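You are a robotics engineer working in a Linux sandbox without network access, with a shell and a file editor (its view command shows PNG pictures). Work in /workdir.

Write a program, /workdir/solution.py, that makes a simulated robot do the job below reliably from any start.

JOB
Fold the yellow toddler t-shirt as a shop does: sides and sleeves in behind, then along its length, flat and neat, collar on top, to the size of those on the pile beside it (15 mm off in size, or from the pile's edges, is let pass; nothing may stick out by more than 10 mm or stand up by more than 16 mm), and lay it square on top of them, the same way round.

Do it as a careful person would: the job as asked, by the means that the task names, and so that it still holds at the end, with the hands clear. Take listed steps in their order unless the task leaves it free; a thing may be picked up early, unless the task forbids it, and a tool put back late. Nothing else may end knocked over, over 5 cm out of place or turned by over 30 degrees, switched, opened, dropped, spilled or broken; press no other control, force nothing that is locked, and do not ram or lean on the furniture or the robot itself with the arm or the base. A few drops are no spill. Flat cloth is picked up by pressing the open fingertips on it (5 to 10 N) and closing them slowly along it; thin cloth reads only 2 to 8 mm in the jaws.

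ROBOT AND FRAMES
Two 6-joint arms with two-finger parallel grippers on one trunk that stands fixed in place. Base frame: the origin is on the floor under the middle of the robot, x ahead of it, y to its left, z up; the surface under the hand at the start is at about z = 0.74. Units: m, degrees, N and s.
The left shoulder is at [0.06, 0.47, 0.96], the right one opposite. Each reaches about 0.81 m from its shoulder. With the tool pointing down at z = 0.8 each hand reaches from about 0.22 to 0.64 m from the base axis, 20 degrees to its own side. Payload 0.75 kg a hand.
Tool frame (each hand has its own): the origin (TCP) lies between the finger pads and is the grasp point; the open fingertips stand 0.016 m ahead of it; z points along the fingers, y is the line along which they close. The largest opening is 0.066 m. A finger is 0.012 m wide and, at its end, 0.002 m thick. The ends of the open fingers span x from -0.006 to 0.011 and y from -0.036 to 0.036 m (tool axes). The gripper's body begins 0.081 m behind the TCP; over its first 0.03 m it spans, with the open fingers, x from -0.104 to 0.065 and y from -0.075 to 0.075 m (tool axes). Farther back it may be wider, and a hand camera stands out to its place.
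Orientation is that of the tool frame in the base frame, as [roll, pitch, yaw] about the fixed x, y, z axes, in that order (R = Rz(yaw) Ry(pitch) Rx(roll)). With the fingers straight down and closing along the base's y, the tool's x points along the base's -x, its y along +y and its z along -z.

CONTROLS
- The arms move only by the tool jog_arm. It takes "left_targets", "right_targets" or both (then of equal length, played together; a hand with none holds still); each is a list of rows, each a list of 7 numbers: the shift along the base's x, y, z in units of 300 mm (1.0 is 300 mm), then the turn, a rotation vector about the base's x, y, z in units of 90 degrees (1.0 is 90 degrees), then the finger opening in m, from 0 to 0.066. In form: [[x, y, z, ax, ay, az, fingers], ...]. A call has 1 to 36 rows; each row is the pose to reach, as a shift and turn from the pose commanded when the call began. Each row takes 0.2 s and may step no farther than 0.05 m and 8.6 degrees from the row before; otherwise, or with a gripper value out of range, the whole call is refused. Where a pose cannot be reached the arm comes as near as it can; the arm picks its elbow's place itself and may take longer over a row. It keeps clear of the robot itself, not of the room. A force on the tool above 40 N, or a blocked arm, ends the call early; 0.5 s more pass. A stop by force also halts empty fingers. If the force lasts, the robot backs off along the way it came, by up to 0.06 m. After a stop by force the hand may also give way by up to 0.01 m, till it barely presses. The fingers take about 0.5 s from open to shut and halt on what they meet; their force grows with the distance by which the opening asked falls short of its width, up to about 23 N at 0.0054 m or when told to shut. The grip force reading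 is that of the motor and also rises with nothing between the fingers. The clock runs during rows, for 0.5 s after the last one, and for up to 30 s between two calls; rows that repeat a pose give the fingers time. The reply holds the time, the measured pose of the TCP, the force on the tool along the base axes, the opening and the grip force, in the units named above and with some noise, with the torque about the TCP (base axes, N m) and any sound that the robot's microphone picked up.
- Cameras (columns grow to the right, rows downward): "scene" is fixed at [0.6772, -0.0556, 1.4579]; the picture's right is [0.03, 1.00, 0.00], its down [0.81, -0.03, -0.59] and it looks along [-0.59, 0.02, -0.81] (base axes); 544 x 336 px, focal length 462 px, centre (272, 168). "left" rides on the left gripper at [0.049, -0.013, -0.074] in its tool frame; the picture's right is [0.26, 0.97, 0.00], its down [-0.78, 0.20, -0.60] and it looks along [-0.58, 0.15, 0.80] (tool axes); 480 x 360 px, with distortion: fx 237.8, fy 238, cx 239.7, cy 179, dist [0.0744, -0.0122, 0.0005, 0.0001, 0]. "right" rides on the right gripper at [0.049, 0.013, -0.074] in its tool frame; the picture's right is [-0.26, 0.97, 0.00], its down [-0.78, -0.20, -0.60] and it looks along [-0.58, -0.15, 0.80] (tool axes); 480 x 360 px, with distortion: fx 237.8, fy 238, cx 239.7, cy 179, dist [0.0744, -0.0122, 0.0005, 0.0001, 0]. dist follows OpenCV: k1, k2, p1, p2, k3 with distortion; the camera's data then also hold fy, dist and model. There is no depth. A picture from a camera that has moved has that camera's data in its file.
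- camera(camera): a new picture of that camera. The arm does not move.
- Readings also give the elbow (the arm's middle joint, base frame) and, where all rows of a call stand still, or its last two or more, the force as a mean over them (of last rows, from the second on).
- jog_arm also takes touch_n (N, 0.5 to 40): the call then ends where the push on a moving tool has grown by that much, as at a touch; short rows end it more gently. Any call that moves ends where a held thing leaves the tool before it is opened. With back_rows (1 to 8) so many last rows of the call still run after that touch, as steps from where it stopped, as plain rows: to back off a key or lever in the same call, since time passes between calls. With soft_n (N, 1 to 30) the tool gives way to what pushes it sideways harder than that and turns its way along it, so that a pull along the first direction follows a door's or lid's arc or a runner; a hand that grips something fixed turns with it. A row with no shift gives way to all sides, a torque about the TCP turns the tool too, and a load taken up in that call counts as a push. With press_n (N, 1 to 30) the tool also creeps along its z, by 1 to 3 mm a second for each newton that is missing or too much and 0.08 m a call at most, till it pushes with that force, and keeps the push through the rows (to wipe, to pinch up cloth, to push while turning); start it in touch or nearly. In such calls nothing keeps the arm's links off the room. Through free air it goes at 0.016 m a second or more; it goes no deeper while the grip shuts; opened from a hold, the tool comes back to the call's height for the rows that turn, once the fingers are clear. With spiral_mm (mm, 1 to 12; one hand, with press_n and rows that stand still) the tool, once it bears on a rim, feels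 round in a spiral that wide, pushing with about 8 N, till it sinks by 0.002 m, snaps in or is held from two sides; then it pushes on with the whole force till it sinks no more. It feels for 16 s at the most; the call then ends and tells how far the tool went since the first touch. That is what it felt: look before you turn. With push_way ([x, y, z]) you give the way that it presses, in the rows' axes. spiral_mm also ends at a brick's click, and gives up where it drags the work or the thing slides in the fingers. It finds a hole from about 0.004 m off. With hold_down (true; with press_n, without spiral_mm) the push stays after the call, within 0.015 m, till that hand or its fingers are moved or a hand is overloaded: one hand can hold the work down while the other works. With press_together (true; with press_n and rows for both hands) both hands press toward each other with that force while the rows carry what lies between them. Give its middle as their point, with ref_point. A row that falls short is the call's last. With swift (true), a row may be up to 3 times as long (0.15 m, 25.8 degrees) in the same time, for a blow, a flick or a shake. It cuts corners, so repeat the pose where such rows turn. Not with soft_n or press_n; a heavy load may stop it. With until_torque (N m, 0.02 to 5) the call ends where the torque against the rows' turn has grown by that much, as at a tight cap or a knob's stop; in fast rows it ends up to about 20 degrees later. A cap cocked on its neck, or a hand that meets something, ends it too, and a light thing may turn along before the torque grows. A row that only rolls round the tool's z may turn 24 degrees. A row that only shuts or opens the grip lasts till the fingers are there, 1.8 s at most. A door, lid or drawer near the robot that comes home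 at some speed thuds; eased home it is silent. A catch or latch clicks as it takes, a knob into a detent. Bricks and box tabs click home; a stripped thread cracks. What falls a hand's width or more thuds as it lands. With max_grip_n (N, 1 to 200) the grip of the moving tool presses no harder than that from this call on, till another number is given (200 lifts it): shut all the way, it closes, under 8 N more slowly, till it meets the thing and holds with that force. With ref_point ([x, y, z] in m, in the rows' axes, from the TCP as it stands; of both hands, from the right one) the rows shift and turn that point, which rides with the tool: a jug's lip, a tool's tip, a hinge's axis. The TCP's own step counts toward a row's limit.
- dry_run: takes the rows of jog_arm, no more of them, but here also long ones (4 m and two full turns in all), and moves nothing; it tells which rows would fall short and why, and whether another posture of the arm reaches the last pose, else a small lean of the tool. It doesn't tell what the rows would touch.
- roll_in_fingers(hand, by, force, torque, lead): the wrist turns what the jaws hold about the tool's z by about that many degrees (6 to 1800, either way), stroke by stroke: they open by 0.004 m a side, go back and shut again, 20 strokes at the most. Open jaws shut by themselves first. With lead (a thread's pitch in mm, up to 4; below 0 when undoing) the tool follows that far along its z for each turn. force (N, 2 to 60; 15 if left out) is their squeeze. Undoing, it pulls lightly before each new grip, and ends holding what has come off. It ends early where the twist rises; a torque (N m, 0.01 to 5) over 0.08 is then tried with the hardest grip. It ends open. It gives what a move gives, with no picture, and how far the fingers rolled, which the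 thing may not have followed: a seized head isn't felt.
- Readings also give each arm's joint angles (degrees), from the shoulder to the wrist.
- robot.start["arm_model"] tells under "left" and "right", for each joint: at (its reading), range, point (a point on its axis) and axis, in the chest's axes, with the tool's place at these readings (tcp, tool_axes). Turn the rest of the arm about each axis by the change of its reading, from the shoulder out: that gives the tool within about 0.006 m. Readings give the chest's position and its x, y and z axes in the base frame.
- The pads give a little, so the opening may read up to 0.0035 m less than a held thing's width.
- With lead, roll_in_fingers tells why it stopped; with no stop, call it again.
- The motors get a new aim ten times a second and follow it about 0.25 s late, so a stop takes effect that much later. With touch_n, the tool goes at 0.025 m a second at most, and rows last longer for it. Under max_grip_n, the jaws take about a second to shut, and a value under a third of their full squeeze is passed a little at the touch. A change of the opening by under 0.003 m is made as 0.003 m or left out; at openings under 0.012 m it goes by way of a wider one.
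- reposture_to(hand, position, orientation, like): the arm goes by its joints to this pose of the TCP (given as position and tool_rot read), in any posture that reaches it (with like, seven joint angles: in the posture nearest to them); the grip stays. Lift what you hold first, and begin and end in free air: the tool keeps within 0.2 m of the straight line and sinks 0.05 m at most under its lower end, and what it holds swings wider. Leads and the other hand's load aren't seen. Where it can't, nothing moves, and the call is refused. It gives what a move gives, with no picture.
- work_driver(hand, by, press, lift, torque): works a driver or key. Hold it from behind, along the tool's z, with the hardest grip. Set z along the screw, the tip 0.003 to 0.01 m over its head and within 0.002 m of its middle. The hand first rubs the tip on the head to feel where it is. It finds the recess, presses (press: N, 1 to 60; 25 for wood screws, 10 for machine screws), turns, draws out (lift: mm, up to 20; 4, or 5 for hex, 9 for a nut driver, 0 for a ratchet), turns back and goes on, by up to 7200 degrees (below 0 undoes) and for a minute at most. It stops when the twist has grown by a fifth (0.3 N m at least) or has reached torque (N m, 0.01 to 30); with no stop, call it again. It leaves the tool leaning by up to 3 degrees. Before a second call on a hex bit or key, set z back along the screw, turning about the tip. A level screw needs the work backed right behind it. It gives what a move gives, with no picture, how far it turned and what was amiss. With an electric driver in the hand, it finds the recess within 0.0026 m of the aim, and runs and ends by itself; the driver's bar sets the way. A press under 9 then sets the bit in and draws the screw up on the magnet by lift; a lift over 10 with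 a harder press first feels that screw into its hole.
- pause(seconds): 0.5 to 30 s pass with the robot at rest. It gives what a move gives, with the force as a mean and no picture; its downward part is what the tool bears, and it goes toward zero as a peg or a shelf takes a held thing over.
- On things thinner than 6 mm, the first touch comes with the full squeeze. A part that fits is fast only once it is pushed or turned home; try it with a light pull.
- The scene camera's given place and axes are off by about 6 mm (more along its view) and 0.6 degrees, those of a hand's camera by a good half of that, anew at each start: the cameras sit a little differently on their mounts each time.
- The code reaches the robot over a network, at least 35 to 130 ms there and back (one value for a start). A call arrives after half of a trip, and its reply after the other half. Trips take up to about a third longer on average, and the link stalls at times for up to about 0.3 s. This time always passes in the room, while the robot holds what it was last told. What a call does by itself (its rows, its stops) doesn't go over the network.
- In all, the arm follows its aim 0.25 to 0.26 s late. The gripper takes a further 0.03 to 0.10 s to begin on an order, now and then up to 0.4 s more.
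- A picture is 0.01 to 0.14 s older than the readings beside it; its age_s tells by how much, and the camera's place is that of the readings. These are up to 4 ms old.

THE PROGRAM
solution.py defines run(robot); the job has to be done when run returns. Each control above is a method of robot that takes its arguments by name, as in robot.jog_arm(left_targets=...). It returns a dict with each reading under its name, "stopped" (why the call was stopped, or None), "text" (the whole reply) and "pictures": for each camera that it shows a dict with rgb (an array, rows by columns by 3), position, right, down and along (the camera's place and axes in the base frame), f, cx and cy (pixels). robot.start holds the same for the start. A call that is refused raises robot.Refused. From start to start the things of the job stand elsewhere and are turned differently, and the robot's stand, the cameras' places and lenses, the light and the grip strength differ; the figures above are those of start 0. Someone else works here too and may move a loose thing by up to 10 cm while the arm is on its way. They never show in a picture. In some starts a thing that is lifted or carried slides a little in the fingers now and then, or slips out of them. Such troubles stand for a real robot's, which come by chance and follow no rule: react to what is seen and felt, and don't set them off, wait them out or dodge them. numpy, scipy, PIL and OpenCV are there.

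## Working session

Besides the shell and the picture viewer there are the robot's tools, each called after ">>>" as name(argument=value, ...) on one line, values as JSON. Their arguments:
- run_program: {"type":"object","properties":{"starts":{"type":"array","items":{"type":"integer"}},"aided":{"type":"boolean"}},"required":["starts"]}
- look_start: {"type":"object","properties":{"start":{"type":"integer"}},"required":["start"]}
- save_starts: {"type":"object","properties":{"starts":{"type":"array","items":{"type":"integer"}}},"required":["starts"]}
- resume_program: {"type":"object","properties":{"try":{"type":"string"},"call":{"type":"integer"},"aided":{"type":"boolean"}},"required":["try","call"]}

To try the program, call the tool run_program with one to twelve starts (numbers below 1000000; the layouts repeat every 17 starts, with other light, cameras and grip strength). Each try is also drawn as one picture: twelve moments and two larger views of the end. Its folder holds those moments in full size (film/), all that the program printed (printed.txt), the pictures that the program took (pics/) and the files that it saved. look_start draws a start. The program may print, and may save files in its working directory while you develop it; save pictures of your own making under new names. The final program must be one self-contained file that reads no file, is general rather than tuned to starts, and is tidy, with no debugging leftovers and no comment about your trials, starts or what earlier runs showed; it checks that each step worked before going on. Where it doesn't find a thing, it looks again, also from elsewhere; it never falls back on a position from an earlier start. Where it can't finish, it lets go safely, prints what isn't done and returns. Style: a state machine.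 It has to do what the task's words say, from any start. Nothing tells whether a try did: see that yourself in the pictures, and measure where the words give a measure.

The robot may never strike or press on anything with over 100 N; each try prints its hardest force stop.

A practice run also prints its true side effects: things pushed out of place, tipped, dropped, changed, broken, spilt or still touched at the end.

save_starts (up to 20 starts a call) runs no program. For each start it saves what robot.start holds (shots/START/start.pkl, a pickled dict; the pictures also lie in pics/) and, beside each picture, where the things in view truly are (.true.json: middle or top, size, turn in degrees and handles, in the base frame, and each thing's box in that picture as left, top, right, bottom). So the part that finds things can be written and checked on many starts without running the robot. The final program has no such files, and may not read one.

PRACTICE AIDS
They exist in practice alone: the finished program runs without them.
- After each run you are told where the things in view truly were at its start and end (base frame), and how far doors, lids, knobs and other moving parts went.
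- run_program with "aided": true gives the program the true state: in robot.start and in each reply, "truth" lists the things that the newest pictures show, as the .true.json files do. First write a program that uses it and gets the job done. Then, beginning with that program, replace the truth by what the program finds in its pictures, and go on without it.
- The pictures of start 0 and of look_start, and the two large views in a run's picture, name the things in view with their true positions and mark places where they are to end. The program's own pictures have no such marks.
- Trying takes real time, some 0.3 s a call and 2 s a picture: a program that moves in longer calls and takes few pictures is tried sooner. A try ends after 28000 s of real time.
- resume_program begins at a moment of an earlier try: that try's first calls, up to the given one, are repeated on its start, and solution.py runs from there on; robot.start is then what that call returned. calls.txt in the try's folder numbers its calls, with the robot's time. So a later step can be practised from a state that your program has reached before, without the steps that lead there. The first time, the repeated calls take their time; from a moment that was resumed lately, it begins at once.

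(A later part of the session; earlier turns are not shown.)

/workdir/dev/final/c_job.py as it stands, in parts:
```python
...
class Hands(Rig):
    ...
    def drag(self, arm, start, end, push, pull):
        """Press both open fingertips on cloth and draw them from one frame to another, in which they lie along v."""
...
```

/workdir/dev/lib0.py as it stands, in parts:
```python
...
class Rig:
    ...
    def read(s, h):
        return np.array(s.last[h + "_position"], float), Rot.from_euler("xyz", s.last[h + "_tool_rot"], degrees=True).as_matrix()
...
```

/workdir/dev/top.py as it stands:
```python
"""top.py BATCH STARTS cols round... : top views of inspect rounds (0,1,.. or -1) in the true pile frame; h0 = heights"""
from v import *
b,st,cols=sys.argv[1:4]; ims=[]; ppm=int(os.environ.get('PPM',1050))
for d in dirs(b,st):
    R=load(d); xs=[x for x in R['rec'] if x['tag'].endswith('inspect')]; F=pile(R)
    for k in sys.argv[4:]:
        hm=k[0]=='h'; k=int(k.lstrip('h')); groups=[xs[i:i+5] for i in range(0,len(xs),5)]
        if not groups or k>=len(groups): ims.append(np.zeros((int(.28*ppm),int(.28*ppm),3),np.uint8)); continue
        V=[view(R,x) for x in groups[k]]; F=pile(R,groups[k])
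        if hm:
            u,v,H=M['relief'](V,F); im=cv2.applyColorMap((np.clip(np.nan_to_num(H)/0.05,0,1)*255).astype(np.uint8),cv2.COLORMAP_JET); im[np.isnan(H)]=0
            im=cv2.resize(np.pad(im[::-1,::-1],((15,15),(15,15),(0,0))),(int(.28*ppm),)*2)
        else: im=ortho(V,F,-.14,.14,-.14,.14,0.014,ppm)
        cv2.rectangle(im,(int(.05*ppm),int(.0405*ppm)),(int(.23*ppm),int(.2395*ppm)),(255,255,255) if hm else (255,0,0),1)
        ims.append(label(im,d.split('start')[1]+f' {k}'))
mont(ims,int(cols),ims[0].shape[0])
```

```bash
cd /workdir/dev; PPM=1350 python3 top.py 021 all 4 -1; python3 res2.py 021 2267,2286,2303,2343,2447
```

```text
# 2267 L 6 {'PAT_DEPTH': 0.008} ['HOVER inside 1.00 outside 0.00'] ['0.0048 0.0075 left 0.00'] ['[0, 5] 0.3'] pinches 7
   seen top 47 neck [77, 18] u -99 v 106 -77 pile [0, 0] mine [2, 5] | [[106,112],[85,72]] [102,106] [-7,15] 1.9 26
      pat
   seen top 30 neck [75, 16] u -103 v 106 -78 pile [0, 0] mine [1, 6] | [[103,110],[86,77]] [103,105] [-8,12] 1.8 10
      drag [5, -18] -1.8 [9, -18, 0]
   seen top 34 neck [84, 5] u -97 v 105 -81 pile [0, -1] mine [1, 7] | [[97,107],[89,86]] [103,99] [-2,7] 2.6 11
      drag [4, 12] 0.0 [7, 10, 0]
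   seen top 32 neck [85, 10] u -97 v 105 -79 pile [0, 0] mine [1, 6] | [[100,107],[87,82]] [102,98] [0,9] 2.5 11
      drag [-3, -13] -2.5 [-4, -13, 0]
   seen top 35 neck [84, 5] u -97 v 106 -80 pile [0, -1] mine [1, 7] | [[99,108],[88,86]] [102,98] [-1,8] 2.3 13
      drag [4, 14] 0.0 [5, 17, 0]
   seen top 29 neck [84, 13] u -98 v 104 -75 pile [0, 0] mine [1, 6] | [[103,108],[83,78]] [100,98] [-1,12] 1.9 8
      drag [-4, -15] -1.9 [-6, -15, 0]
   seen top 33 neck [82, 5] u -96 v 105 -77 pile [0, -1] mine [1, 7] | [[103,107],[84,83]] [101,100] [-2,11] 0.9 10
      drag [5, 16] 0.0 [8, 18, 0]
   seen top 29 neck [82, 16] u -98 v 104 -75 pile [0, -1] mine [1, 7] | [[105,109],[81,78]] [99,99] [-2,14] 1.1 8
      drag [-3, -17] -1.1 [-6, -17, 0]
   seen top 34 neck [81, 5] u -97 v 104 -76 pile [0, -1] mine [1, 7] | [[102,107],[81,82]] [101,101] [-3,11] 0.3 10
      drag [0, -16] -0.3 [-3, -17, 0]
   seen top 39 neck [81, -6] u -99 v 105 -77 pile [0, -1] mine [1, 7] | [[101,108],[83,92]] [101,101] [-3,9] -0.4 14
# 2286 L 8 {'PAT_DEPTH': 0.006} ['HOVER inside 0.62 outside 0.00'] ['0.0061 0.0076 left 0.00'] ['[-2, -1] -0.4'] pinches 6
   seen top 51 neck [95, 15] u -91 v 110 -70 pile [0, 0] mine [0, -2] | [[102,114],[78,74]] [94,82] [9,16] 4.7 23
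      pat
   seen top 29 neck [94, 17] u -93 v 112 -69 pile [0, 0] mine [1, -2] | [[104,116],[75,73]] [96,81] [8,18] 5.0 4
      drag [-9, -11] -5.0 [-11, -13, 0]
   seen top 28 neck [90, 0] u -96 v 104 -81 pile [0, -1] mine [1, -1] | [[99,103],[80,85]] [96,88] [6,10] 1.6 5
      drag [6, 11] 0.0 [8, 12, 0]
   seen top 27 neck [92, 9] u -95 v 112 -75 pile [0, 0] mine [2, -2] | [[107,112],[72,76]] [94,99] [3,18] -0.7 2
      drag [6, 11] 0.0 [7, 11, 0]
   seen top 28 neck [92, 16] u -95 v 111 -71 pile [0, 0] mine [3, -1] | [[111,118],[66,70]] [91,99] [3,23] -1.1 4
      drag [-7, -21] 1.1 [-9, -22, 0]
   seen top 28 neck [93, 5] u -94 v 108 -79 pile [0, 0] mine [3, -1] | [[103,110],[76,80]] [97,86] [6,14] 2.8 7
      drag [8, 15] 0.0 [10, 14, 1]
   seen top 27 neck [94, 16] u -92 v 120 -74 pile [0, 0] mine [3, -2] | [[110,120],[69,71]] [95,85] [6,22] 3.0 2
      drag [-11, -17] -3.0 [-14, -17, -1]
   seen top 31 neck [90, 4] u -98 v 107 -80 pile [0, -1] mine [3, -1] | [[104,111],[73,78]] [96,99] [1,16] -0.2 10
      drag [-2, -15] 0.2 [-3, -17, 1]
   seen top 31 neck [95, -8] u -96 v 101 -91 pile [0, -1] mine [3, -1] | [[102,103],[80,87]] [95,86] [7,10] 1.0 10
      pat
   seen top 28 neck [95, -7] u -96 v 103 -91 pile [0, -1] mine [3, -1] | [[102,104],[80,87]] [96,86] [7,10] 1.1 5
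# 2303 L 8 {'PAT_DEPTH': 0.008} ['HOVER inside 0.94 outside 0.00'] ['0.004 0.0062 left 0.00'] ['[-1, 3] 0.1'] pinches 6
   seen top 46 neck [95, 31] u -92 v 121 -56 pile [-2, -3] mine [3, 2] | [[114,120],[62,61]] [89,95] [6,28] -0.3 16
      pat
   seen top 26 neck [94, 31] u -93 v 121 -59 pile [-2, -3] mine [4, 2] | [[113,120],[63,61]] [90,97] [5,27] -0.3 2
      drag [-4, -8] 0.0 [-5, -6, 1]
   seen top 26 neck [93, 27] u -92 v 121 -59 pile [-2, -3] mine [4, 2] | [[114,121],[64,64]] [91,98] [4,27] -0.1 2
      drag [-11, -23] 0.1 [-12, -24, 0]
   seen top 27 neck [91, 8] u -97 v 109 -77 pile [-2, -4] mine [4, 3] | [[106,112],[77,82]] [99,65] [10,15] 7.1 4
      drag [7, 12] 0.0 [7, 11, 0]
   seen top 26 neck [93, 18] u -95 v 115 -67 pile [-2, -4] mine [4, 3] | [[112,115],[69,72]] [95,99] [2,22] -0.9 4
      drag [-7, -20] 0.9 [-8, -21, 0]
   seen top 28 neck [93, 3] u -96 v 108 -82 pile [-2, -4] mine [4, 3] | [[104,112],[79,85]] [98,64] [11,13] 7.3 4
      drag [9, 16] 0.0 [12, 16, 0]
   seen top 26 neck [95, 15] u -95 v 118 -69 pile [-2, -4] mine [5, 3] | [[113,118],[66,72]] [93,99] [3,23] -1.3 2
      drag [-10, -21] 1.3 [-12, -23, 0]
   seen top 28 neck [93, 2] u -98 v 109 -82 pile [-2, -4] mine [5, 3] | [[105,114],[77,83]] [97,67] [10,15] 6.5 7
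      drag [-12, -6] -6.5 [-17, -8, -1]
   seen top 32 neck [81, -23] u -102 v 107 -98 pile [-2, -4] mine [5, 3] | [[106,106],[89,98]] [98,70] [3,6] 4.3 10
      pat
   seen top 29 neck [81, -23] u -102 v 108 -99 pile [-2, -4] mine [5, 3] | [[106,106],[89,99]] [97,90] [-1,6] 0.1 7
      drag [8, -6] -0.1 [11, -4, -1]
   seen top 28 neck [86, -20] u -104 v 108 -100 pile [-2, -4] mine [5, 3] | [[107,106],[89,98]] [95,69] [7,6] 3.8 7
# 2343 L 14 {'PAT_DEPTH': 0.008} ['HOVER inside 0.97 outside 0.00'] ['0.007 0.0075 left 0.00'] ['[0, -2] -0.2'] pinches 6
   seen top 50 neck [86, 11] u -91 v 102 -76 pile [0, 0] mine [0, -2] | [[91,100],[87,81]] [94,92] [4,6] 2.6 25
      pat
   seen top 32 neck [83, 11] u -94 v 103 -78 pile [0, 0] mine [0, -2] | [[91,101],[87,82]] [97,94] [1,6] 2.9 10
      drag [-2, -9] -2.9 [-3, -7, 0]
   seen top 32 neck [80, 5] u -95 v 101 -78 pile [0, -1] mine [0, -1] | [[89,97],[89,83]] [97,95] [-1,3] 2.5 11
      pat
   seen top 32 neck [80, 7] u -95 v 103 -78 pile [0, -1] mine [0, -1] | [[89,98],[89,83]] [97,96] [-1,4] 2.6 10
      drag [3, -6] -3.7 [2, -4, 0]
   seen top 32 neck [81, 4] u -95 v 103 -79 pile [0, -1] mine [0, -1] | [[89,99],[89,83]] [96,95] [0,4] 2.5 8
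      drag [0, 8] 0.0 [2, 10, 0]
   seen top 32 neck [82, 6] u -95 v 102 -77 pile [0, -1] mine [0, -1] | [[89,99],[88,83]] [97,95] [0,4] 2.6 10
      pat
   seen top 32 neck [81, 7] u -95 v 104 -78 pile [0, -1] mine [0, -1] | [[89,101],[88,83]] [97,96] [-1,4] 2.7 10
# 2447 L 16 {'PAT_DEPTH': 0.008} ['HOVER inside 0.80 outside 0.00'] ['0.0046 0.0073 left 0.00'] ['[-3, 4] -0.5'] pinches 6
   seen top 66 neck [94, 21] u -80 v 117 -86 pile [0, 0] mine [-3, 6] | [[107,120],[78,85]] [86,101] [8,16] -2.3 43
      pat
   seen top 29 neck [92, 19] u -94 v 123 -86 pile [0, 0] mine [-3, 6] | [[104,121],[76,85]] [93,100] [5,16] -0.6 11
      drag [-9, -18] 0.6 [-11, -18, 0]
   seen top 33 neck [86, 12] u -102 v 102 -88 pile [0, 0] mine [-3, 6] | [[98,107],[79,87]] [95,101] [1,10] -1.0 14
      drag [2, 10] 0.0 [4, 10, 0]
   seen top 30 neck [87, 18] u -100 v 107 -85 pile [0, 0] mine [-3, 6] | [[103,114],[75,83]] [95,100] [2,15] -0.6 11
      drag [-5, -18] 0.6 [-9, -19, 1]
   seen top 35 neck [82, 6] u -102 v 107 -85 pile [0, 0] mine [-3, 6] | [[98,109],[77,84]] [96,100] [-2,11] -0.3 16
      drag [4, 20] 0.0 [5, 21, 0]
   seen top 31 neck [82, 22] u -102 v 112 -75 pile [0, 0] mine [1, 4] | [[112,120],[66,72]] [98,104] [-5,24] -1.0 13
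      drag [4, 20] 0.0 [6, 23, -1]
   seen top 32 neck [82, 33] u -97 v 121 -73 pile [0, 0] mine [1, 5] | [[114,120],[61,68]] [92,105] [-6,26] -2.8 11
      drag [1, -31] 2.8 [0, -31, -1]
   seen top 31 neck [87, 21] u -93 v 114 -76 pile [0, 0] mine [1, 5] | [[106,120],[78,77]] [104,97] [-3,18] 3.6 11
      drag [0, -21] -3.6 [-3, -23, 0]
   seen top 35 neck [86, 5] u -94 v 114 -84 pile [0, 0] mine [1, 5] | [[97,113],[80,83]] [103,98] [-3,12] 2.8 16
      drag [1, -16] -2.8 [1, -15, -1]
   seen top 37 neck [88, 1] u -94 v 116 -78 pile [0, -1] mine [1, 6] | [[97,112],[82,85]] [103,97] [-1,10] 3.0 17
```

View /tmp/a.png

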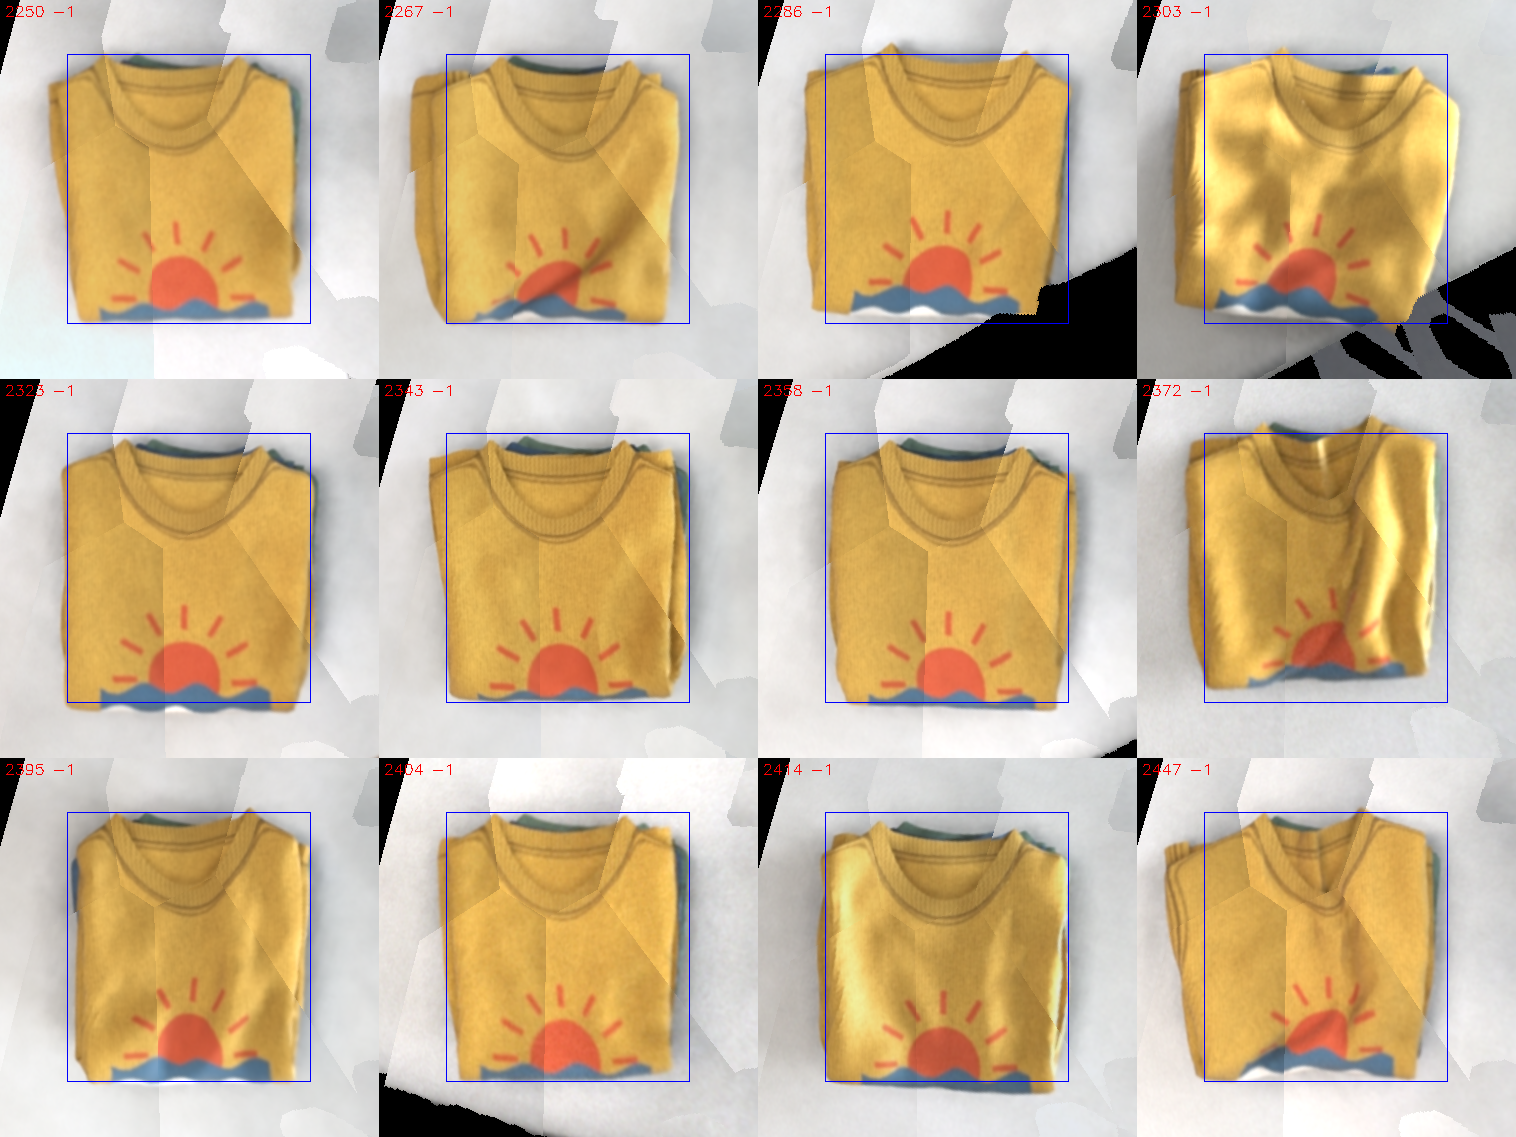

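```bash
cd /workdir/dev; python3 res2.py 021 2250,2323,2358,2372,2395,2404,2414 | cut -c1-140
```

```text
# 2250 L 6 {'PAT_DEPTH': 0.006} ['HOVER inside 1.00 outside 0.00'] ['0.0055 0.0059 left 0.00'] ['[1, 5] 0.2'] pinches 6
   seen top 57 neck [80, 30] u -106 v 103 -76 pile [0, 0] mine [3, 5] | [[95,107],[76,66]] [104,95] [-3,15] 5.0 32
      pat
   seen top 31 neck [78, 29] u -109 v 105 -76 pile [0, 0] mine [3, 5] | [[93,107],[76,68]] [107,100] [-6,14] 4.7 11
      drag [-4, -14] 0.0 [-4, -11, 0]
   seen top 32 neck [77, 18] u -108 v 101 -80 pile [0, 0] mine [3, 5] | [[88,100],[81,74]] [106,101] [-6,8] 3.8 17
      drag [6, -12] -3.8 [7, -10, -1]
   seen top 33 neck [84, 14] u -103 v 99 -82 pile [0, -1] mine [3, 5] | [[85,97],[84,78]] [103,97] [-2,5] 3.7 14
      drag [1, -8] -4.5 [0, -4, 0]
   seen top 33 neck [84, 11] u -103 v 98 -82 pile [0, -1] mine [3, 5] | [[85,97],[85,80]] [103,97] [-2,4] 3.6 14
      drag [1, -7] -5.0 [1, -4, 0]
   seen top 32 neck [85, 5] u -102 v 96 -82 pile [0, -1] mine [3, 5] | [[85,95],[86,82]] [102,98] [-1,3] 2.8 17
      drag [3, 12] 0.0 [5, 13, 0]
   seen top 34 neck [85, 15] u -103 v 99 -79 pile [0, -1] mine [3, 5] | [[85,98],[83,78]] [102,98] [0,6] 3.1 13
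      drag [-2, -9] -3.1 [-1, -8, 1]
   seen top 33 neck [87, 8] u -101 v 93 -80 pile [0, -1] mine [3, 5] | [[84,94],[85,82]] [100,99] [0,3] 2.1 13
      pat
   seen top 31 neck [86, 6] u -100 v 95 -82 pile [0, -1] mine [3, 5] | [[83,95],[86,85]] [99,100] [-1,2] 1.8 11
# 2323 L 11 {'PAT_DEPTH': 0.006} ['HOVER inside 0.88 outside 0.00'] ['0.0074 0.0078 left 0.00'] ['[0, -5] -0.3'] pinches 6
   seen top 56 neck [90, 6] u -90 v 99 -74 pile [0, 0] mine [0, -5] | [[99,101],[86,86]] [92,97] [6,7] -0.7 31
      pat
   seen top 30 neck [82, 4] u -103 v 99 -80 pile [3, 0] mine [-3, -6] | [[98,99],[84,87]] [101,102] [0,6] -0.3 14
      drag [-4, -9] 0.3 [-5, -6, 0]
   seen top 30 neck [81, 2] u -103 v 96 -80 pile [3, 0] mine [-3, -6] | [[98,96],[85,88]] [102,102] [-1,5] -0.7 13
      pat
   seen top 30 neck [81, 2] u -102 v 98 -82 pile [3, 0] mine [-3, -6] | [[98,97],[85,88]] [102,103] [-1,5] -0.8 10
# 2358 L 12 {'PAT_DEPTH': 0.006} ['HOVER inside 0.70 outside 0.00'] ['0.0072 0.0077 left 0.00'] ['[-2, -4] -0.5'] pinches 6
   seen top 52 neck [89, 4] u -85 v 88 -89 pile [0, 0] mine [-2, -4] | [[89,90],[84,88]] [93,97] [4,2] -1.1 25
      pat
   seen top 29 neck [81, -5] u -103 v 83 -92 pile [1, 0] mine [-3, -4] | [[86,88],[85,91]] [100,101] [-2,0] -0.9 7
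# 2372 L 9 {'PAT_DEPTH': 0.008} ['HOVER inside 0.88 outside 0.00'] ['0.0063 0.0071 left 0.00'] ['[9, 5] 0.3'] pinches 6
   seen top 49 neck [90, 19] u -94 v 112 -76 pile [0, 0] mine [9, 5] | [[100,110],[79,82]] [95,90] [7,12] 2.1 28
      pat
   seen top 34 neck [88, 19] u -96 v 112 -77 pile [0, 0] mine [9, 5] | [[100,112],[79,81]] [99,92] [4,13] 2.8 13
      drag [-8, -15] -2.8 [-10, -13, 0]
   seen top 33 neck [81, 9] u -98 v 92 -82 pile [0, 0] mine [9, 5] | [[96,104],[83,88]] [102,96] [-2,7] 1.8 11
      drag [1, 8] 0.0 [4, 9, 0]
   seen top 33 neck [81, 11] u -99 v 93 -81 pile [0, 0] mine [9, 5] | [[97,107],[83,87]] [103,96] [-2,9] 2.3 13
      drag [0, -12] -2.3 [0, -12, 0]
   seen top 33 neck [82, 6] u -98 v 92 -84 pile [0, 0] mine [9, 5] | [[96,103],[83,88]] [102,96] [-1,7] 1.4 13
      drag [2, 11] 0.0 [4, 11, 0]
   seen top 33 neck [82, 13] u -100 v 96 -79 pile [0, 0] mine [9, 5] | [[99,109],[80,83]] [102,94] [-1,11] 2.8 11
      drag [-1, -15] -2.8 [-3, -14, 0]
   seen top 33 neck [80, 7] u -97 v 94 -82 pile [0, 0] mine [9, 5] | [[98,102],[81,85]] [102,95] [-2,9] 1.5 11
      drag [3, 18] 0.0 [6, 15, 0]
   seen top 33 neck [84, 20] u -97 v 102 -73 pile [0, 0] mine [10, 5] | [[104,115],[71,75]] [101,93] [0,18] 2.7 11
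      drag [-4, -21] -2.7 [-7, -22, 0]
   seen top 34 neck [79, 10] u -96 v 99 -78 pile [0, 0] mine [11, 4] | [[102,106],[76,81]] [102,93] [-2,13] 1.8 13
      drag [0, -17] -1.8 [1, -16, 0]
   seen top 34 neck [84, 1] u -94 v 91 -86 pile [0, 0] mine [11, 4] | [[95,96],[85,89]] [101,90] [0,4] 1.6 13
# 2395 L 15 {'PAT_DEPTH': 0.006} ['HOVER inside 0.82 outside 0.00'] ['0.0063 0.0074 left 0.00'] ['[0, -4] 0.1'] pinches 6
   seen top 65 neck [90, 8] u -91 v 83 -98 pile [0, 0] mine [0, -4] | [[85,85],[88,93]] [96,105] [3,-3] -2.6 34
      pat
   seen top 31 neck [88, 6] u -96 v 82 -99 pile [0, 0] mine [0, -4] | [[83,83],[85,95]] [99,105] [0,-3] -2.6 8
      drag [6, -19] 0.0 [5, -17, 0]
   seen top 33 neck [87, -3] u -98 v 72 -100 pile [0, 0] mine [1, 0] | [[75,71],[90,101]] [98,107] [-1,-11] -4.0 13
      drag [-4, 14] 4.0 [-4, 18, 0]
   seen top 32 neck [88, 18] u -100 v 92 -83 pile [0, 0] mine [1, 0] | [[86,89],[80,86]] [103,101] [0,2] 0.1 4
      drag [6, -17] 0.0 [6, -14, 0]
   seen top 33 neck [87, 10] u -96 v 84 -84 pile [0, 0] mine [1, 0] | [[84,81],[82,87]] [101,101] [1,-1] -1.1 8
      pat
   seen top 33 neck [88, 10] u -97 v 86 -84 pile [0, 0] mine [1, 0] | [[85,84],[81,86]] [102,101] [-1,0] -0.6 4
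      drag [4, -13] 0.0 [6, -12, -1]
   seen top 33 neck [88, 5] u -95 v 85 -85 pile [0, 0] mine [1, 0] | [[83,79],[83,88]] [100,101] [1,-2] -1.4 7
# 2404 L 7 {'PAT_DEPTH': 0.008} ['HOVER inside 0.96 outside 0.00'] ['0.007 0.0075 left 0.00'] ['[1, 0] -0.0'] pinches 6
   seen top 43 neck [88, 12] u -100 v 99 -76 pile [0, 0] mine [2, -1] | [[87,98],[78,78]] [99,94] [2,7] 2.6 19
      pat
   seen top 29 neck [85, 13] u -101 v 101 -78 pile [0, 0] mine [3, -1] | [[88,99],[76,77]] [101,93] [0,9] 3.3 10
      drag [4, -11] -3.3 [2, -8, 0]
   seen top 29 neck [85, 4] u -100 v 97 -79 pile [0, 0] mine [3, -1] | [[86,96],[78,81]] [101,93] [-1,6] 2.5 14
      drag [-3, 11] 0.0 [-5, 13, -1]
   seen top 28 neck [84, 9] u -101 v 97 -78 pile [0, 0] mine [4, -1] | [[88,97],[76,77]] [102,94] [-1,8] 2.8 11
      drag [6, -10] -2.8 [6, -7, 0]
   seen top 29 neck [86, 1] u -98 v 93 -79 pile [1, 0] mine [3, 0] | [[84,92],[80,84]] [99,94] [0,3] 1.5 13
      drag [-4, 12] 0.0 [-4, 11, -1]
   seen top 29 neck [86, 6] u -99 v 94 -78 pile [0, 0] mine [4, -1] | [[87,94],[78,80]] [100,94] [0,6] 1.9 14
      drag [3, -9] -1.9 [2, -6, 0]
   seen top 29 neck [84, 2] u -99 v 94 -78 pile [1, 0] mine [3, 0] | [[86,93],[79,82]] [99,94] [0,5] 1.7 11
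      pat
   seen top 28 neck [84, 4] u -99 v 94 -78 pile [1, 0] mine [3, 0] | [[86,93],[79,83]] [100,94] [-1,4] 1.7 13
      pat
   seen top 27 neck [84, 4] u -99 v 94 -79 pile [1, 0] mine [3, 0] | [[86,94],[79,83]] [99,95] [-1,4] 1.5 8
# 2414 L 0 {'PAT_DEPTH': 0.006} ['HOVER inside 0.86 outside 0.00'] ['0.0061 0.0072 left 0.00'] ['[-4, -1] -0.2'] pinches 6
   seen top 41 neck [90, 2] u -92 v 96 -81 pile [0, 0] mine [-4, -1] | [[97,95],[81,88]] [87,100] [7,6] -3.8 20
      pat
   seen top 32 neck [87, 3] u -97 v 96 -80 pile [0, 0] mine [-4, -1] | [[97,95],[80,87]] [91,102] [3,6] -3.4 13
      drag [-6, -10] 3.4 [-8, -8, 1]
   seen top 32 neck [82, 2] u -100 v 91 -80 pile [0, 0] mine [-4, -1] | [[94,91],[85,90]] [97,104] [-2,2] -2.5 11
      pat
   seen top 31 neck [82, 1] u -100 v 90 -82 pile [0, 0] mine [-4, -1] | [[93,92],[86,91]] [97,104] [-2,2] -2.3 10
```

```bash
cd /workdir/runs; for s in 021_start2267 021_start2447 021_start2286 020_start2242 020_start2068 020_start2167; do echo $s; grep DRAG $s/log.txt | cut -c10-140 | head -5; done; grep -B6 -A3 -i "force\b\|stopped" 021_start2267/log.txt | cut -c1-240 | head -30; sed -n '/def turn_over/,/return self.inspect/p' /tmp/c_job_019.py
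```

```text
021_start2267
want [5, -18] -1.8 got [1, -4, 0] [9, -18, 0] F [ 2.3  0.4 16.9] [-2.8  6.9 15.8] [-3.6  7.7 16. ]
want [4, 12] 0.0 got [7, 6, 0] [7, 10, 0] F [-2.2 -0.8  9.9] [-6.7 -4.9 12.3] [ 2.1 -5.8 11.9]
want [-3, -13] -2.5 got [-5, -8, 0] [-4, -13, 0] F [ 2.5  1.2 17.7] [ 4.2  4.8 11.5] [-3.5  4.6 11.5]
want [4, 14] 0.0 got [6, 8, 0] [5, 17, 0] F [ 0.4 -0.2  8.5] [-5.4 -4.4  7.4] [-1.1 -4.5  7.6]
want [-4, -15] -1.9 got [-6, -10, 0] [-6, -15, 0] F [ 3.9 -0.4 16.1] [ 5.6  6.4 10.9] [-1.3  4.8 10.7]
021_start2447
want [-9, -18] 0.6 got [-11, -14, 1] [-11, -18, 0] F [-0.7 -0.4 21.3] [5.5 4.9 9.6] [-0.4  4.8 12.9]
want [2, 10] 0.0 got [3, 4, 0] [4, 10, 0] F [-0.1  1.1 10.2] [-2.6 -3.8  8.8] [-1.1 -4.7  7.9]
want [-5, -18] 0.6 got [-9, -16, 1] [-9, -19, 1] F [ 0.3  0.1 19. ] [4.5 5.1 7.7] [0.3 3.3 7.4]
want [4, 20] 0.0 got [5, 10, 0] [5, 21, 0] F [-0.5 -1.4 13.6] [-3.8 -5.8 11.2] [-1.  -6.5 10.7]
want [4, 20] 0.0 got [7, 17, -1] [6, 23, -1] F [-1.3 -0.9 10.6] [-1.9 -4.2  8.5] [ 3.5 -5.6  9.7]
021_start2286
want [-9, -11] -5.0 got [-12, -11, 0] [-11, -13, 0] F [ 0.1 -1.8 19.9] [5.6 3.9 9.8] [-1.3  5.8 13.9]
want [6, 11] 0.0 got [6, 8, 0] [8, 12, 0] F [0.3 0.9 7.6] [-4.  -3.2  8.1] [-3.8 -5.1  8.3]
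want [6, 11] 0.0 got [6, 8, 0] [7, 11, 0] F [0.5 0.9 9.1] [-4.1 -4.2  7.8] [-2.8 -4.5  7.7]
want [-7, -21] 1.1 got [-11, -20, 0] [-9, -22, 0] F [ 1.3  1.  12.8] [3.  5.  7.2] [-4.6  3.5 11.5]
want [8, 15] 0.0 got [10, 14, 1] [10, 14, 1] F [0.4 0.9 7.7] [-3.2 -3.1  3.9] [-3.2 -3.1  3.9]
020_start2242
want [4, -12] 0.0 got [6, -12, 0] [6, -12, 0] F [-0.1  0.1  4.5] [-3.1  1.4  2.4] [-3.1  1.4  2.4]
want [0, 23] -6.0 got [2, 14, 0] [2, 26, 0] F [-0.4 -1.5 17.2] [-1.7 -8.7 14.5] [ 2.6 -7.5 15.3]
020_start2068
want [-6, -11] 0.0 got [-7, -11, 0] [-7, -11, 0] F [ 1.5  0.1 10.4] [3.9 2.9 2.1] [3.9 2.9 2.1]
want [8, 14] -4.0 got [5, 5, 0] [11, 14, 0] F [ 0.7  0.  15.6] [-7.4 -5.3 15.9] [-5.3 -7.4 13.8]
want [4, 6] 3.7 got [3, 1, 0] [6, 3, 0] F [ 1.5  0.7 14.2] [-7.  -3.1 14.9] [-8.  -5.2 14.7]
020_start2167
want [-6, -11] 0.0 got [-5, -8, 1] [-6, -11, 1] F [-0.4 -2.4 14. ] [4.2 4.1 3.7] [3. 3. 4.]
want [14, 6] -5.1 got [14, 5, -1] [16, 6, -1] F [ 1.2  1.3 17.9] [-13.4  -5.8  25.6] [-14.7  -6.5  26.1]
want [9, 28] -3.5 got [13, 25, 0] [13, 31, 0] F [ 0.4 -0.9 16. ] [-4.8 -9.3 17.9] [ 1.1 -5.5 12.2]
    r tip=[0.2825, -0.0392, 0.7865] err=[-2.6, 3.0, -1.9] rerr=[-0.1, -0.2, 0.4] F=[1.0, 0.6, 2.1] o=0.0337 g=0.1 q=[62, 29, 103, 4, 32, 145]
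    NEAR left [-1, -7] 0.5 115/136
    NEAR right [0, -5] 0.3 97/97
[78 fold_length.pinch] t=104.6 
    l tip=[0.2829, 0.0817, 0.7453] err=[-1.0, -0.5, -0.1] rerr=[0.3, 0.1, -0.7] F=[-0.8, 1.2, 0.5] o=0.0335 g=0.1 q=[59, 30, 112, 9, 21, 138]
    r tip=[0.2856, -0.0508, 0.7429] err=[1.0, -3.9, -2.5] rerr=[-0.4, 0.1, -0.2] F=[0.7, -0.5, 2.9] o=0.0338 g=0.5 q=[60, 34, 105, 5, 25, 143]
[79 fold_length.pinch] t=106.3 stopped in row 6 (left hand): the force on the tool passed its limit at 40 N (the readings are from after the stop); the commanded pose is now the measured one
    l tip=[0.28, 0.08, 0.7441] err=[-20.9, -2.2, 0.5] rerr=[0.6, 0.5, -1.2] F=[-0.3, 0.2, 1.2] o=0.0167 g=0.1 q=[60, 31, 112, 9, 21, 138]
    r tip=[0.2934, -0.0454, 0.7435] err=[-8.1, 1.5, -0.2] rerr=[0.2, -0.4, 0.1] F=[0.0, 0.4, 4.4] o=0.0146 g=0.1 q=[60, 35, 104, 5, 25, 142]
    PINCH [('left', 0.0167, [0, 0, 0], 0.0167), ('right', 0.0146, [0, 0, 0], 0.0146)]
    def turn_over(self):
        """Carry the edge across the pile, so that the pack rolls over onto it, and draw it to the pile's far edge."""
        hands, arm = self.hands, self.carrier
        end = -self.pack.local(self.nip[0].at)[1] - LANDING[1]
        for lean in LANDING_LEAN * np.array([1, 0.7, 0.4, 0]):
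            way = [(0.10, 0.10, 0), (RESERVE + 0.027, 0.125, 0), (RESERVE - 0.028, 0.11, lean / 3),
                   (end + RESERVE + 0.014, 0.07, 0.7 * lean), (end + RESERVE, 0.03, lean)]
            if hands.can_reach(arm, [self.carry(*place)[arm] for place in way + [(end - 0.05, 0.03, lean)]]):
                break
        end -= 0.007 * (1 - lean / LANDING_LEAN)
        hands.go(*[self.carry(*place) for place in way[:2]], step=0.018, turn=7, learn=0.6)
        if arm.opening > LEAST_HELD:
            hands.go(*[self.carry(*place) for place in way[2:]], step=0.018, turn=7, hold=1, learn=0.6)
        if arm.opening > LEAST_HELD:
            edges = blue_edges([hands.see(arm)], self.pile_top)
            u, v = self.pile.local(edges).T
            off = (v + self.size[1] / 2 - ROUNDING)[(edges[:, 2:] @ self.pile.V[:2] < -0.8) & (abs(u) < 0.07)]
            off = off[abs(off) < 0.03]
            dev_result(self, f"held lean {lean} end {mm(end)} edge {len(off)} moved {mm(np.median(off)) if len(off) else None} o {arm.opening}")  # DEV
            if len(off) > 12 and abs(np.median(off)) > 0.004:
                self.pile = self.pile.moved(0, np.median(off))
            hands.go(self.carry(end, 0.03, lean), step=0.008, rows=2, hold=1)
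            hands.steer(arm)
            hands.go(self.carry(end - 0.002, 0.02, lean), rows=2, hold=1)
        hands.let_go([arm], -0.05 * self.pile.V + 0.008 * UP, 0.02, lead=0.08)
        return self.inspect
```

```bash
cd /workdir/dev; cat > drags.py <<'E'
import glob,re,sys,numpy as np
rows=[]
for b in sys.argv[1:]:
  for d in sorted(glob.glob(f'/workdir/runs/{b}_*')):
    t=open(d+'/log.txt').read(); n=int(d.split('start')[1])
    if '== inspect' not in t: continue
    prev=None; drag=None; state=None
    for l in t[t.index('== inspect'):].split('\n'):
        if l.startswith('== ') and 'inspect' not in l: state=l[3:]
        m=re.search(r'DRAG want (\[.*?\]) (\S+) got (\[.*?\]) (\[.*?\]) F \[(.*?)\] \[(.*?)\] \[(.*?)\]',l)
        if m: drag=m
        m=re.search(r'TRUE top (\d+) c (\[.*?\]) box (\[\[.*?\]\]) neck (\[.*?\]) own (\[\[.*?\]\]) pile \[.*?\] (\S+)',l)
        if m:
            cur=dict(c=np.array(eval(m[2])),box=np.array(eval(m[3])),neck=np.array(eval(m[4])),own=np.array(eval(m[5]))); a=np.radians(float(m[6]))
            if drag and prev:
                g=np.array(eval(drag[4]))[:2]@np.array([[np.cos(a),-np.sin(a)],[np.sin(a),np.cos(a)]]); L=np.linalg.norm(g); e=g/L
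                F=[np.array(drag[k].split(),float) for k in (5,6,7)]
                f=lambda k:np.round((cur[k]-prev[k])[...,:2]@e).astype(int)
                rows.append((state,np.degrees(np.arctan2(e[1],e[0])),f"{n} L{n%17:<2} len {L:2.0f} Fz {F[0][2]:3.0f} {F[1][2]:3.0f} {F[2][2]:3.0f} Fh {np.linalg.norm(F[1][:2]):2.0f} | centre {f('c')/L:.2f} hem {f('own')[:2]} cuff {f('own')[2:]} neck {f('neck')} | hem share {f('own')[:2].mean()/L:.2f} left {prev['box'][:,1].max()} right {prev['box'][:,1].min()}"))
            prev=cur; drag=None
for s,a,r in sorted(rows,key=lambda r:(r[0],round(r[1]/90))): print(s[:6],f'{a:4.0f}',r)
E
python3 drags.py 019 020 021 | grep square
```

```text
square -152 1898 L11 len 35 Fz  18  11  17 Fh  9 | centre 0.63 hem [20 35] cuff [15 16] neck 26 | hem share 0.79 left 194 right -61
square -163 1898 L11 len 31 Fz  18  11  14 Fh  8 | centre 0.48 hem [11 12] cuff [13 12] neck 14 | hem share 0.37 left 170 right -78
square -154 1898 L11 len 13 Fz  13   6  14 Fh  7 | centre 0.54 hem [7 5] cuff [8 6] neck 8 | hem share 0.46 left 161 right -79
square -155 1918 L14 len 12 Fz  15   8  11 Fh  7 | centre 0.33 hem [3 3] cuff [3 4] neck 13 | hem share 0.25 left 90 right -84
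square -177 1928 L7  len 12 Fz  20   8   8 Fh  6 | centre 0.26 hem [1 1] cuff [1 1] neck 8 | hem share 0.09 left 96 right -82
square -159 1960 L5  len 24 Fz  18   9   9 Fh  8 | centre 0.59 hem [12 15] cuff [15 16] neck 18 | hem share 0.57 left 101 right -85
square -156 1960 L5  len  3 Fz  18  17  22 Fh  3 | centre -0.32 hem [-1 -1] cuff [ 0 -2] neck 2 | hem share -0.32 left 97 right -89
square -179 1960 L5  len 25 Fz  16   6   7 Fh  7 | centre 0.76 hem [20 14] cuff [22 16] neck 15 | hem share 0.68 left 96 right -88
square -178 1982 L10 len 20 Fz  21  11  15 Fh  8 | centre 0.54 hem [5 3] cuff [13  4] neck 16 | hem share 0.20 left 81 right -84
square -180 2205 L12 len  7 Fz  19  10  13 Fh  8 | centre 0.30 hem [1 0] cuff [1 1] neck 8 | hem share 0.07 left 96 right -96
square  -86 1898 L11 len 11 Fz  20  14  14 Fh  7 | centre 0.37 hem [5 2] cuff [1 4] neck 10 | hem share 0.32 left 171 right -77
square  -56 1942 L4  len  8 Fz  14  16  12 Fh  8 | centre 0.12 hem [0 1] cuff [1 1] neck 2 | hem share 0.06 left 92 right -80
square -103 2022 L16 len 25 Fz  22  14  13 Fh 10 | centre 0.80 hem [21 21] cuff [22 20] neck 19 | hem share 0.84 left 113 right -63
square  -75 2185 L9  len 22 Fz  21  16  15 Fh 10 | centre 0.36 hem [4 5] cuff [11  6] neck 9 | hem share 0.20 left 109 right -76
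square  -96 2185 L9  len  7 Fz  21  15  15 Fh  8 | centre 0.14 hem [2 1] cuff [2 0] neck 2 | hem share 0.21 left 99 right -85
square  -73 2250 L6  len  4 Fz  18  16  16 Fh  5 | centre 0.25 hem [1 1] cuff [1 1] neck 3 | hem share 0.25 left 99 right -82
square  -59 2250 L6  len  4 Fz  20  19  19 Fh  4 | centre 0.24 hem [2 3] cuff [4 1] neck 6 | hem share 0.61 left 98 right -82
square  -80 2250 L6  len  8 Fz  23  15  15 Fh  9 | centre 0.50 hem [5 4] cuff [4 5] neck 7 | hem share 0.56 left 99 right -79
square  -46 2267 L6  len 20 Fz  17  16  16 Fh  7 | centre 0.45 hem [ 5 13] cuff [10  6] neck 14 | hem share 0.45 left 106 right -78
square  -90 2267 L6  len 14 Fz  18  12  12 Fh  6 | centre 0.15 hem [1 4] cuff [4 1] neck 5 | hem share 0.18 left 105 right -79
square  -95 2267 L6  len 16 Fz  16  11  11 Fh  9 | centre 0.19 hem [2 3] cuff [6 1] neck 8 | hem share 0.15 left 104 right -75
square  -92 2267 L6  len 18 Fz  21  11  14 Fh  9 | centre 0.33 hem [4 2] cuff [11  5] neck 11 | hem share 0.17 left 104 right -75
square  -83 2267 L6  len 17 Fz  21  10  10 Fh  8 | centre 0.29 hem [2 2] cuff [9 4] neck 11 | hem share 0.12 left 104 right -76
square -102 2286 L8  len 17 Fz  20  10  14 Fh  7 | centre 0.41 hem [10 11] cuff [10  7] neck 17 | hem share 0.62 left 112 right -69
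square  -84 2286 L8  len 24 Fz  13   7  12 Fh  6 | centre 0.42 hem [5 8] cuff [10  6] neck 11 | hem share 0.27 left 111 right -71
square -101 2286 L8  len 22 Fz  15   7  18 Fh  7 | centre 0.27 hem [6 6] cuff [10  6] neck 13 | hem share 0.27 left 120 right -74
square  -72 2286 L8  len 17 Fz  18   7  13 Fh  6 | centre 0.46 hem [4 5] cuff [8 7] neck 13 | hem share 0.26 left 107 right -80
square  -89 2303 L8  len 27 Fz  11   6  13 Fh  6 | centre 0.41 hem [ 4 15] cuff [16 10] neck 19 | hem share 0.35 left 121 right -59
square  -83 2303 L8  len 22 Fz  15   8  12 Fh  7 | centre 0.40 hem [ 4 10] cuff [14  9] neck 15 | hem share 0.31 left 115 right -67
square  -90 2303 L8  len 26 Fz  18   8  10 Fh  8 | centre 0.42 hem [ 4 10] cuff [15 11] neck 13 | hem share 0.27 left 118 right -69
square -127 2303 L8  len 19 Fz  16   5  15 Fh  6 | centre 0.59 hem [ 7 21] cuff [15 10] neck 27 | hem share 0.75 left 109 right -82
square -102 2323 L11 len  8 Fz  18  10  11 Fh  8 | centre 0.26 hem [3 1] cuff [2 2] neck 2 | hem share 0.26 left 99 right -80
square -112 2343 L14 len  8 Fz  17   9  13 Fh  8 | centre 0.26 hem [1 0] cuff [3 1] neck 7 | hem share 0.07 left 103 right -78
square  -62 2343 L14 len  4 Fz  18  15  16 Fh  4 | centre 0.22 hem [-1  0] cuff [2 0] neck 3 | hem share -0.11 left 103 right -78
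square -118 2372 L9  len 16 Fz  22  13  14 Fh  9 | centre 0.49 hem [6 7] cuff [8 7] neck 12 | hem share 0.40 left 112 right -77
square  -80 2372 L9  len 12 Fz  21  16  15 Fh  7 | centre 0.17 hem [0 1] cuff [2 1] neck 5 | hem share 0.04 left 93 right -81
square  -92 2372 L9  len 14 Fz  19  11   9 Fh  7 | centre 0.28 hem [3 1] cuff [6 3] neck 6 | hem share 0.14 left 96 right -79
square  -98 2372 L9  len 23 Fz  23  10  12 Fh  8 | centre 0.35 hem [5 5] cuff [11  8] neck 11 | hem share 0.22 left 102 right -73
square  -76 2372 L9  len 16 Fz  21  14  15 Fh  8 | centre 0.56 hem [9 7] cuff [12 10] neck 10 | hem share 0.50 left 99 right -78
square  -93 2404 L7  len  8 Fz  20  16  19 Fh  9 | centre 0.36 hem [3 5] cuff [4 2] neck 9 | hem share 0.49 left 101 right -78
square  -66 2404 L7  len  9 Fz  21  20  18 Fh 10 | centre 0.33 hem [4 5] cuff [7 5] neck 8 | hem share 0.49 left 97 right -78
square  -89 2404 L7  len  6 Fz  25  24  23 Fh  8 | centre 0.16 hem [1 2] cuff [1 2] neck 4 | hem share 0.24 left 94 right -78
square -131 2414 L0  len 11 Fz  18  10  10 Fh  7 | centre 0.53 hem [4 2] cuff [6 6] neck 4 | hem share 0.27 left 96 right -80
square -111 2447 L16 len 21 Fz  21  10  13 Fh  7 | centre 0.28 hem [2 5] cuff [11  1] neck 9 | hem share 0.17 left 123 right -86
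square -105 2447 L16 len 21 Fz  19   8   7 Fh  7 | centre 0.24 hem [1 3] cuff [6 1] neck 13 | hem share 0.10 left 107 right -85
square  -80 2447 L16 len 31 Fz  19  14  17 Fh  8 | centre 0.48 hem [-3 15] cuff [16  6] neck 13 | hem share 0.19 left 121 right -73
square  -87 2447 L16 len 23 Fz  19  10   8 Fh  6 | centre 0.26 hem [0 8] cuff [12  1] neck 16 | hem share 0.17 left 114 right -76
square  -76 2447 L16 len 15 Fz  21  20  19 Fh  8 | centre 0.13 hem [-1  0] cuff [3 0] neck 4 | hem share -0.03 left 114 right -84
square   -0 1836 L0  len 13 Fz  15  15  15 Fh 11 | centre 0.69 hem [ 8 10] cuff [ 8 11] neck 9 | hem share 0.69 left 85 right -89
square  -45 1942 L4  len  7 Fz  16  16  13 Fh  9 | centre 0.14 hem [1 1] cuff [1 1] neck 2 | hem share 0.14 left 92 right -83
square    6 1960 L5  len 22 Fz  20  22  22 Fh 13 | centre 0.77 hem [17 16] cuff [17 20] neck 16 | hem share 0.75 left 91 right -87
square   21 2002 L13 len 14 Fz  27  21  21 Fh 13 | centre 0.62 hem [7 2] cuff [11  3] neck 4 | hem share 0.31 left 85 right -94
square   11 2002 L13 len 10 Fz  22  23  22 Fh 12 | centre 0.20 hem [1 2] cuff [3 1] neck 1 | hem share 0.15 left 81 right -95
square    4 2002 L13 len 17 Fz  22  22  23 Fh 14 | centre 0.60 hem [11 11] cuff [14 11] neck 11 | hem share 0.66 left 84 right -94
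square    4 2026 L3  len 10 Fz  22  20  20 Fh 13 | centre 0.41 hem [4 5] cuff [4 3] neck 3 | hem share 0.46 left 84 right -89
square   28 2080 L6  len  8 Fz  17  17  17 Fh 12 | centre 0.24 hem [2 2] cuff [6 1] neck 3 | hem share 0.24 left 96 right -78
square  -21 2126 L1  len 15 Fz  21  22  22 Fh 13 | centre 0.60 hem [2 7] cuff [ 5 13] neck 6 | hem share 0.30 left 94 right -84
square   39 2144 L2  len 12 Fz  25  26  24 Fh 14 | centre 0.68 hem [7 7] cuff [8 9] neck 9 | hem share 0.60 left 80 right -96
square  -26 2185 L9  len 14 Fz  20  19  17 Fh 10 | centre 0.44 hem [2 4] cuff [4 6] neck 5 | hem share 0.22 left 99 right -78
square  -38 2250 L6  len 12 Fz  17  19  18 Fh  8 | centre 0.57 hem [4 6] cuff [8 6] neck 8 | hem share 0.41 left 101 right -80
square    8 2303 L8  len 12 Fz  12  11  14 Fh  8 | centre 0.26 hem [2 2] cuff [1 1] neck 5 | hem share 0.17 left 108 right -99
square   85 1982 L10 len  7 Fz  20  20  19 Fh  9 | centre 0.15 hem [1 1] cuff [2 1] neck 1 | hem share 0.15 left 83 right -84
square   80 2068 L11 len 18 Fz  16  16  14 Fh  9 | centre 0.51 hem [3 5] cuff [7 8] neck 5 | hem share 0.22 left 77 right -95
square   55 2068 L11 len  7 Fz  14  15  15 Fh  8 | centre 0.15 hem [2 1] cuff [2 2] neck 5 | hem share 0.22 left 83 right -82
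square  125 2105 L14 len 18 Fz  19  14  13 Fh  9 | centre 0.44 hem [10  9] cuff [11  4] neck 11 | hem share 0.53 left 77 right -87
square   78 2113 L5  len  6 Fz  24  22  22 Fh  7 | centre 0.16 hem [0 0] cuff [0 0] neck 1 | hem share 0.00 left 94 right -92
square  107 2113 L5  len  5 Fz  20  22  21 Fh  4 | centre 0.20 hem [0 0] cuff [ 0 -1] neck 0 | hem share 0.00 left 89 right -94
square   69 2113 L5  len 11 Fz  21  20  17 Fh 11 | centre 0.45 hem [1 0] cuff [4 3] neck 3 | hem share 0.04 left 85 right -98
square  100 2144 L2  len 13 Fz  24  24  22 Fh 10 | centre 0.23 hem [3 5] cuff [4 5] neck 3 | hem share 0.30 left 80 right -96
square   49 2167 L8  len 17 Fz  18  26  26 Fh 15 | centre 0.41 hem [4 3] cuff [8 4] neck 3 | hem share 0.20 left 91 right -90
square   95 2167 L8  len 34 Fz  16  18  12 Fh 10 | centre 0.71 hem [15 16] cuff [20 23] neck 21 | hem share 0.46 left 68 right -109
square   76 2205 L12 len 11 Fz  17  20  19 Fh 11 | centre 0.38 hem [0 1] cuff [2 1] neck 4 | hem share 0.05 left 91 right -104
square   97 2205 L12 len 26 Fz  17  17  15 Fh 10 | centre 0.70 hem [14 13] cuff [17 18] neck 18 | hem share 0.53 left 79 right -102
square   79 2205 L12 len 13 Fz  16  19  17 Fh 11 | centre 0.47 hem [4 4] cuff [4 6] neck 4 | hem share 0.31 left 86 right -89
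square   67 2242 L15 len 26 Fz  17  14  15 Fh  9 | centre 0.73 hem [9 7] cuff [19 17] neck 11 | hem share 0.31 left 65 right -106
square   85 2395 L15 len 18 Fz  17  18  18 Fh  6 | centre 0.71 hem [19 19] cuff [17 15] neck 21 | hem share 1.03 left 72 right -100
square  145 1878 L8  len  4 Fz  18  22  22 Fh  6 | centre 0.00 hem [0 0] cuff [0 0] neck -1 | hem share 0.00 left 78 right -89
square  173 2002 L13 len 20 Fz  19  13  13 Fh 10 | centre 0.55 hem [ 9 10] cuff [14  9] neck 9 | hem share 0.47 left 81 right -95
square  144 2026 L3  len 22 Fz  18  10  13 Fh  9 | centre 0.73 hem [13 18] cuff [14 14] neck 14 | hem share 0.71 left 75 right -90
square  145 2048 L8  len  9 Fz  18  17  18 Fh  9 | centre 0.45 hem [3 2] cuff [4 3] neck 4 | hem share 0.28 left 87 right -84
```

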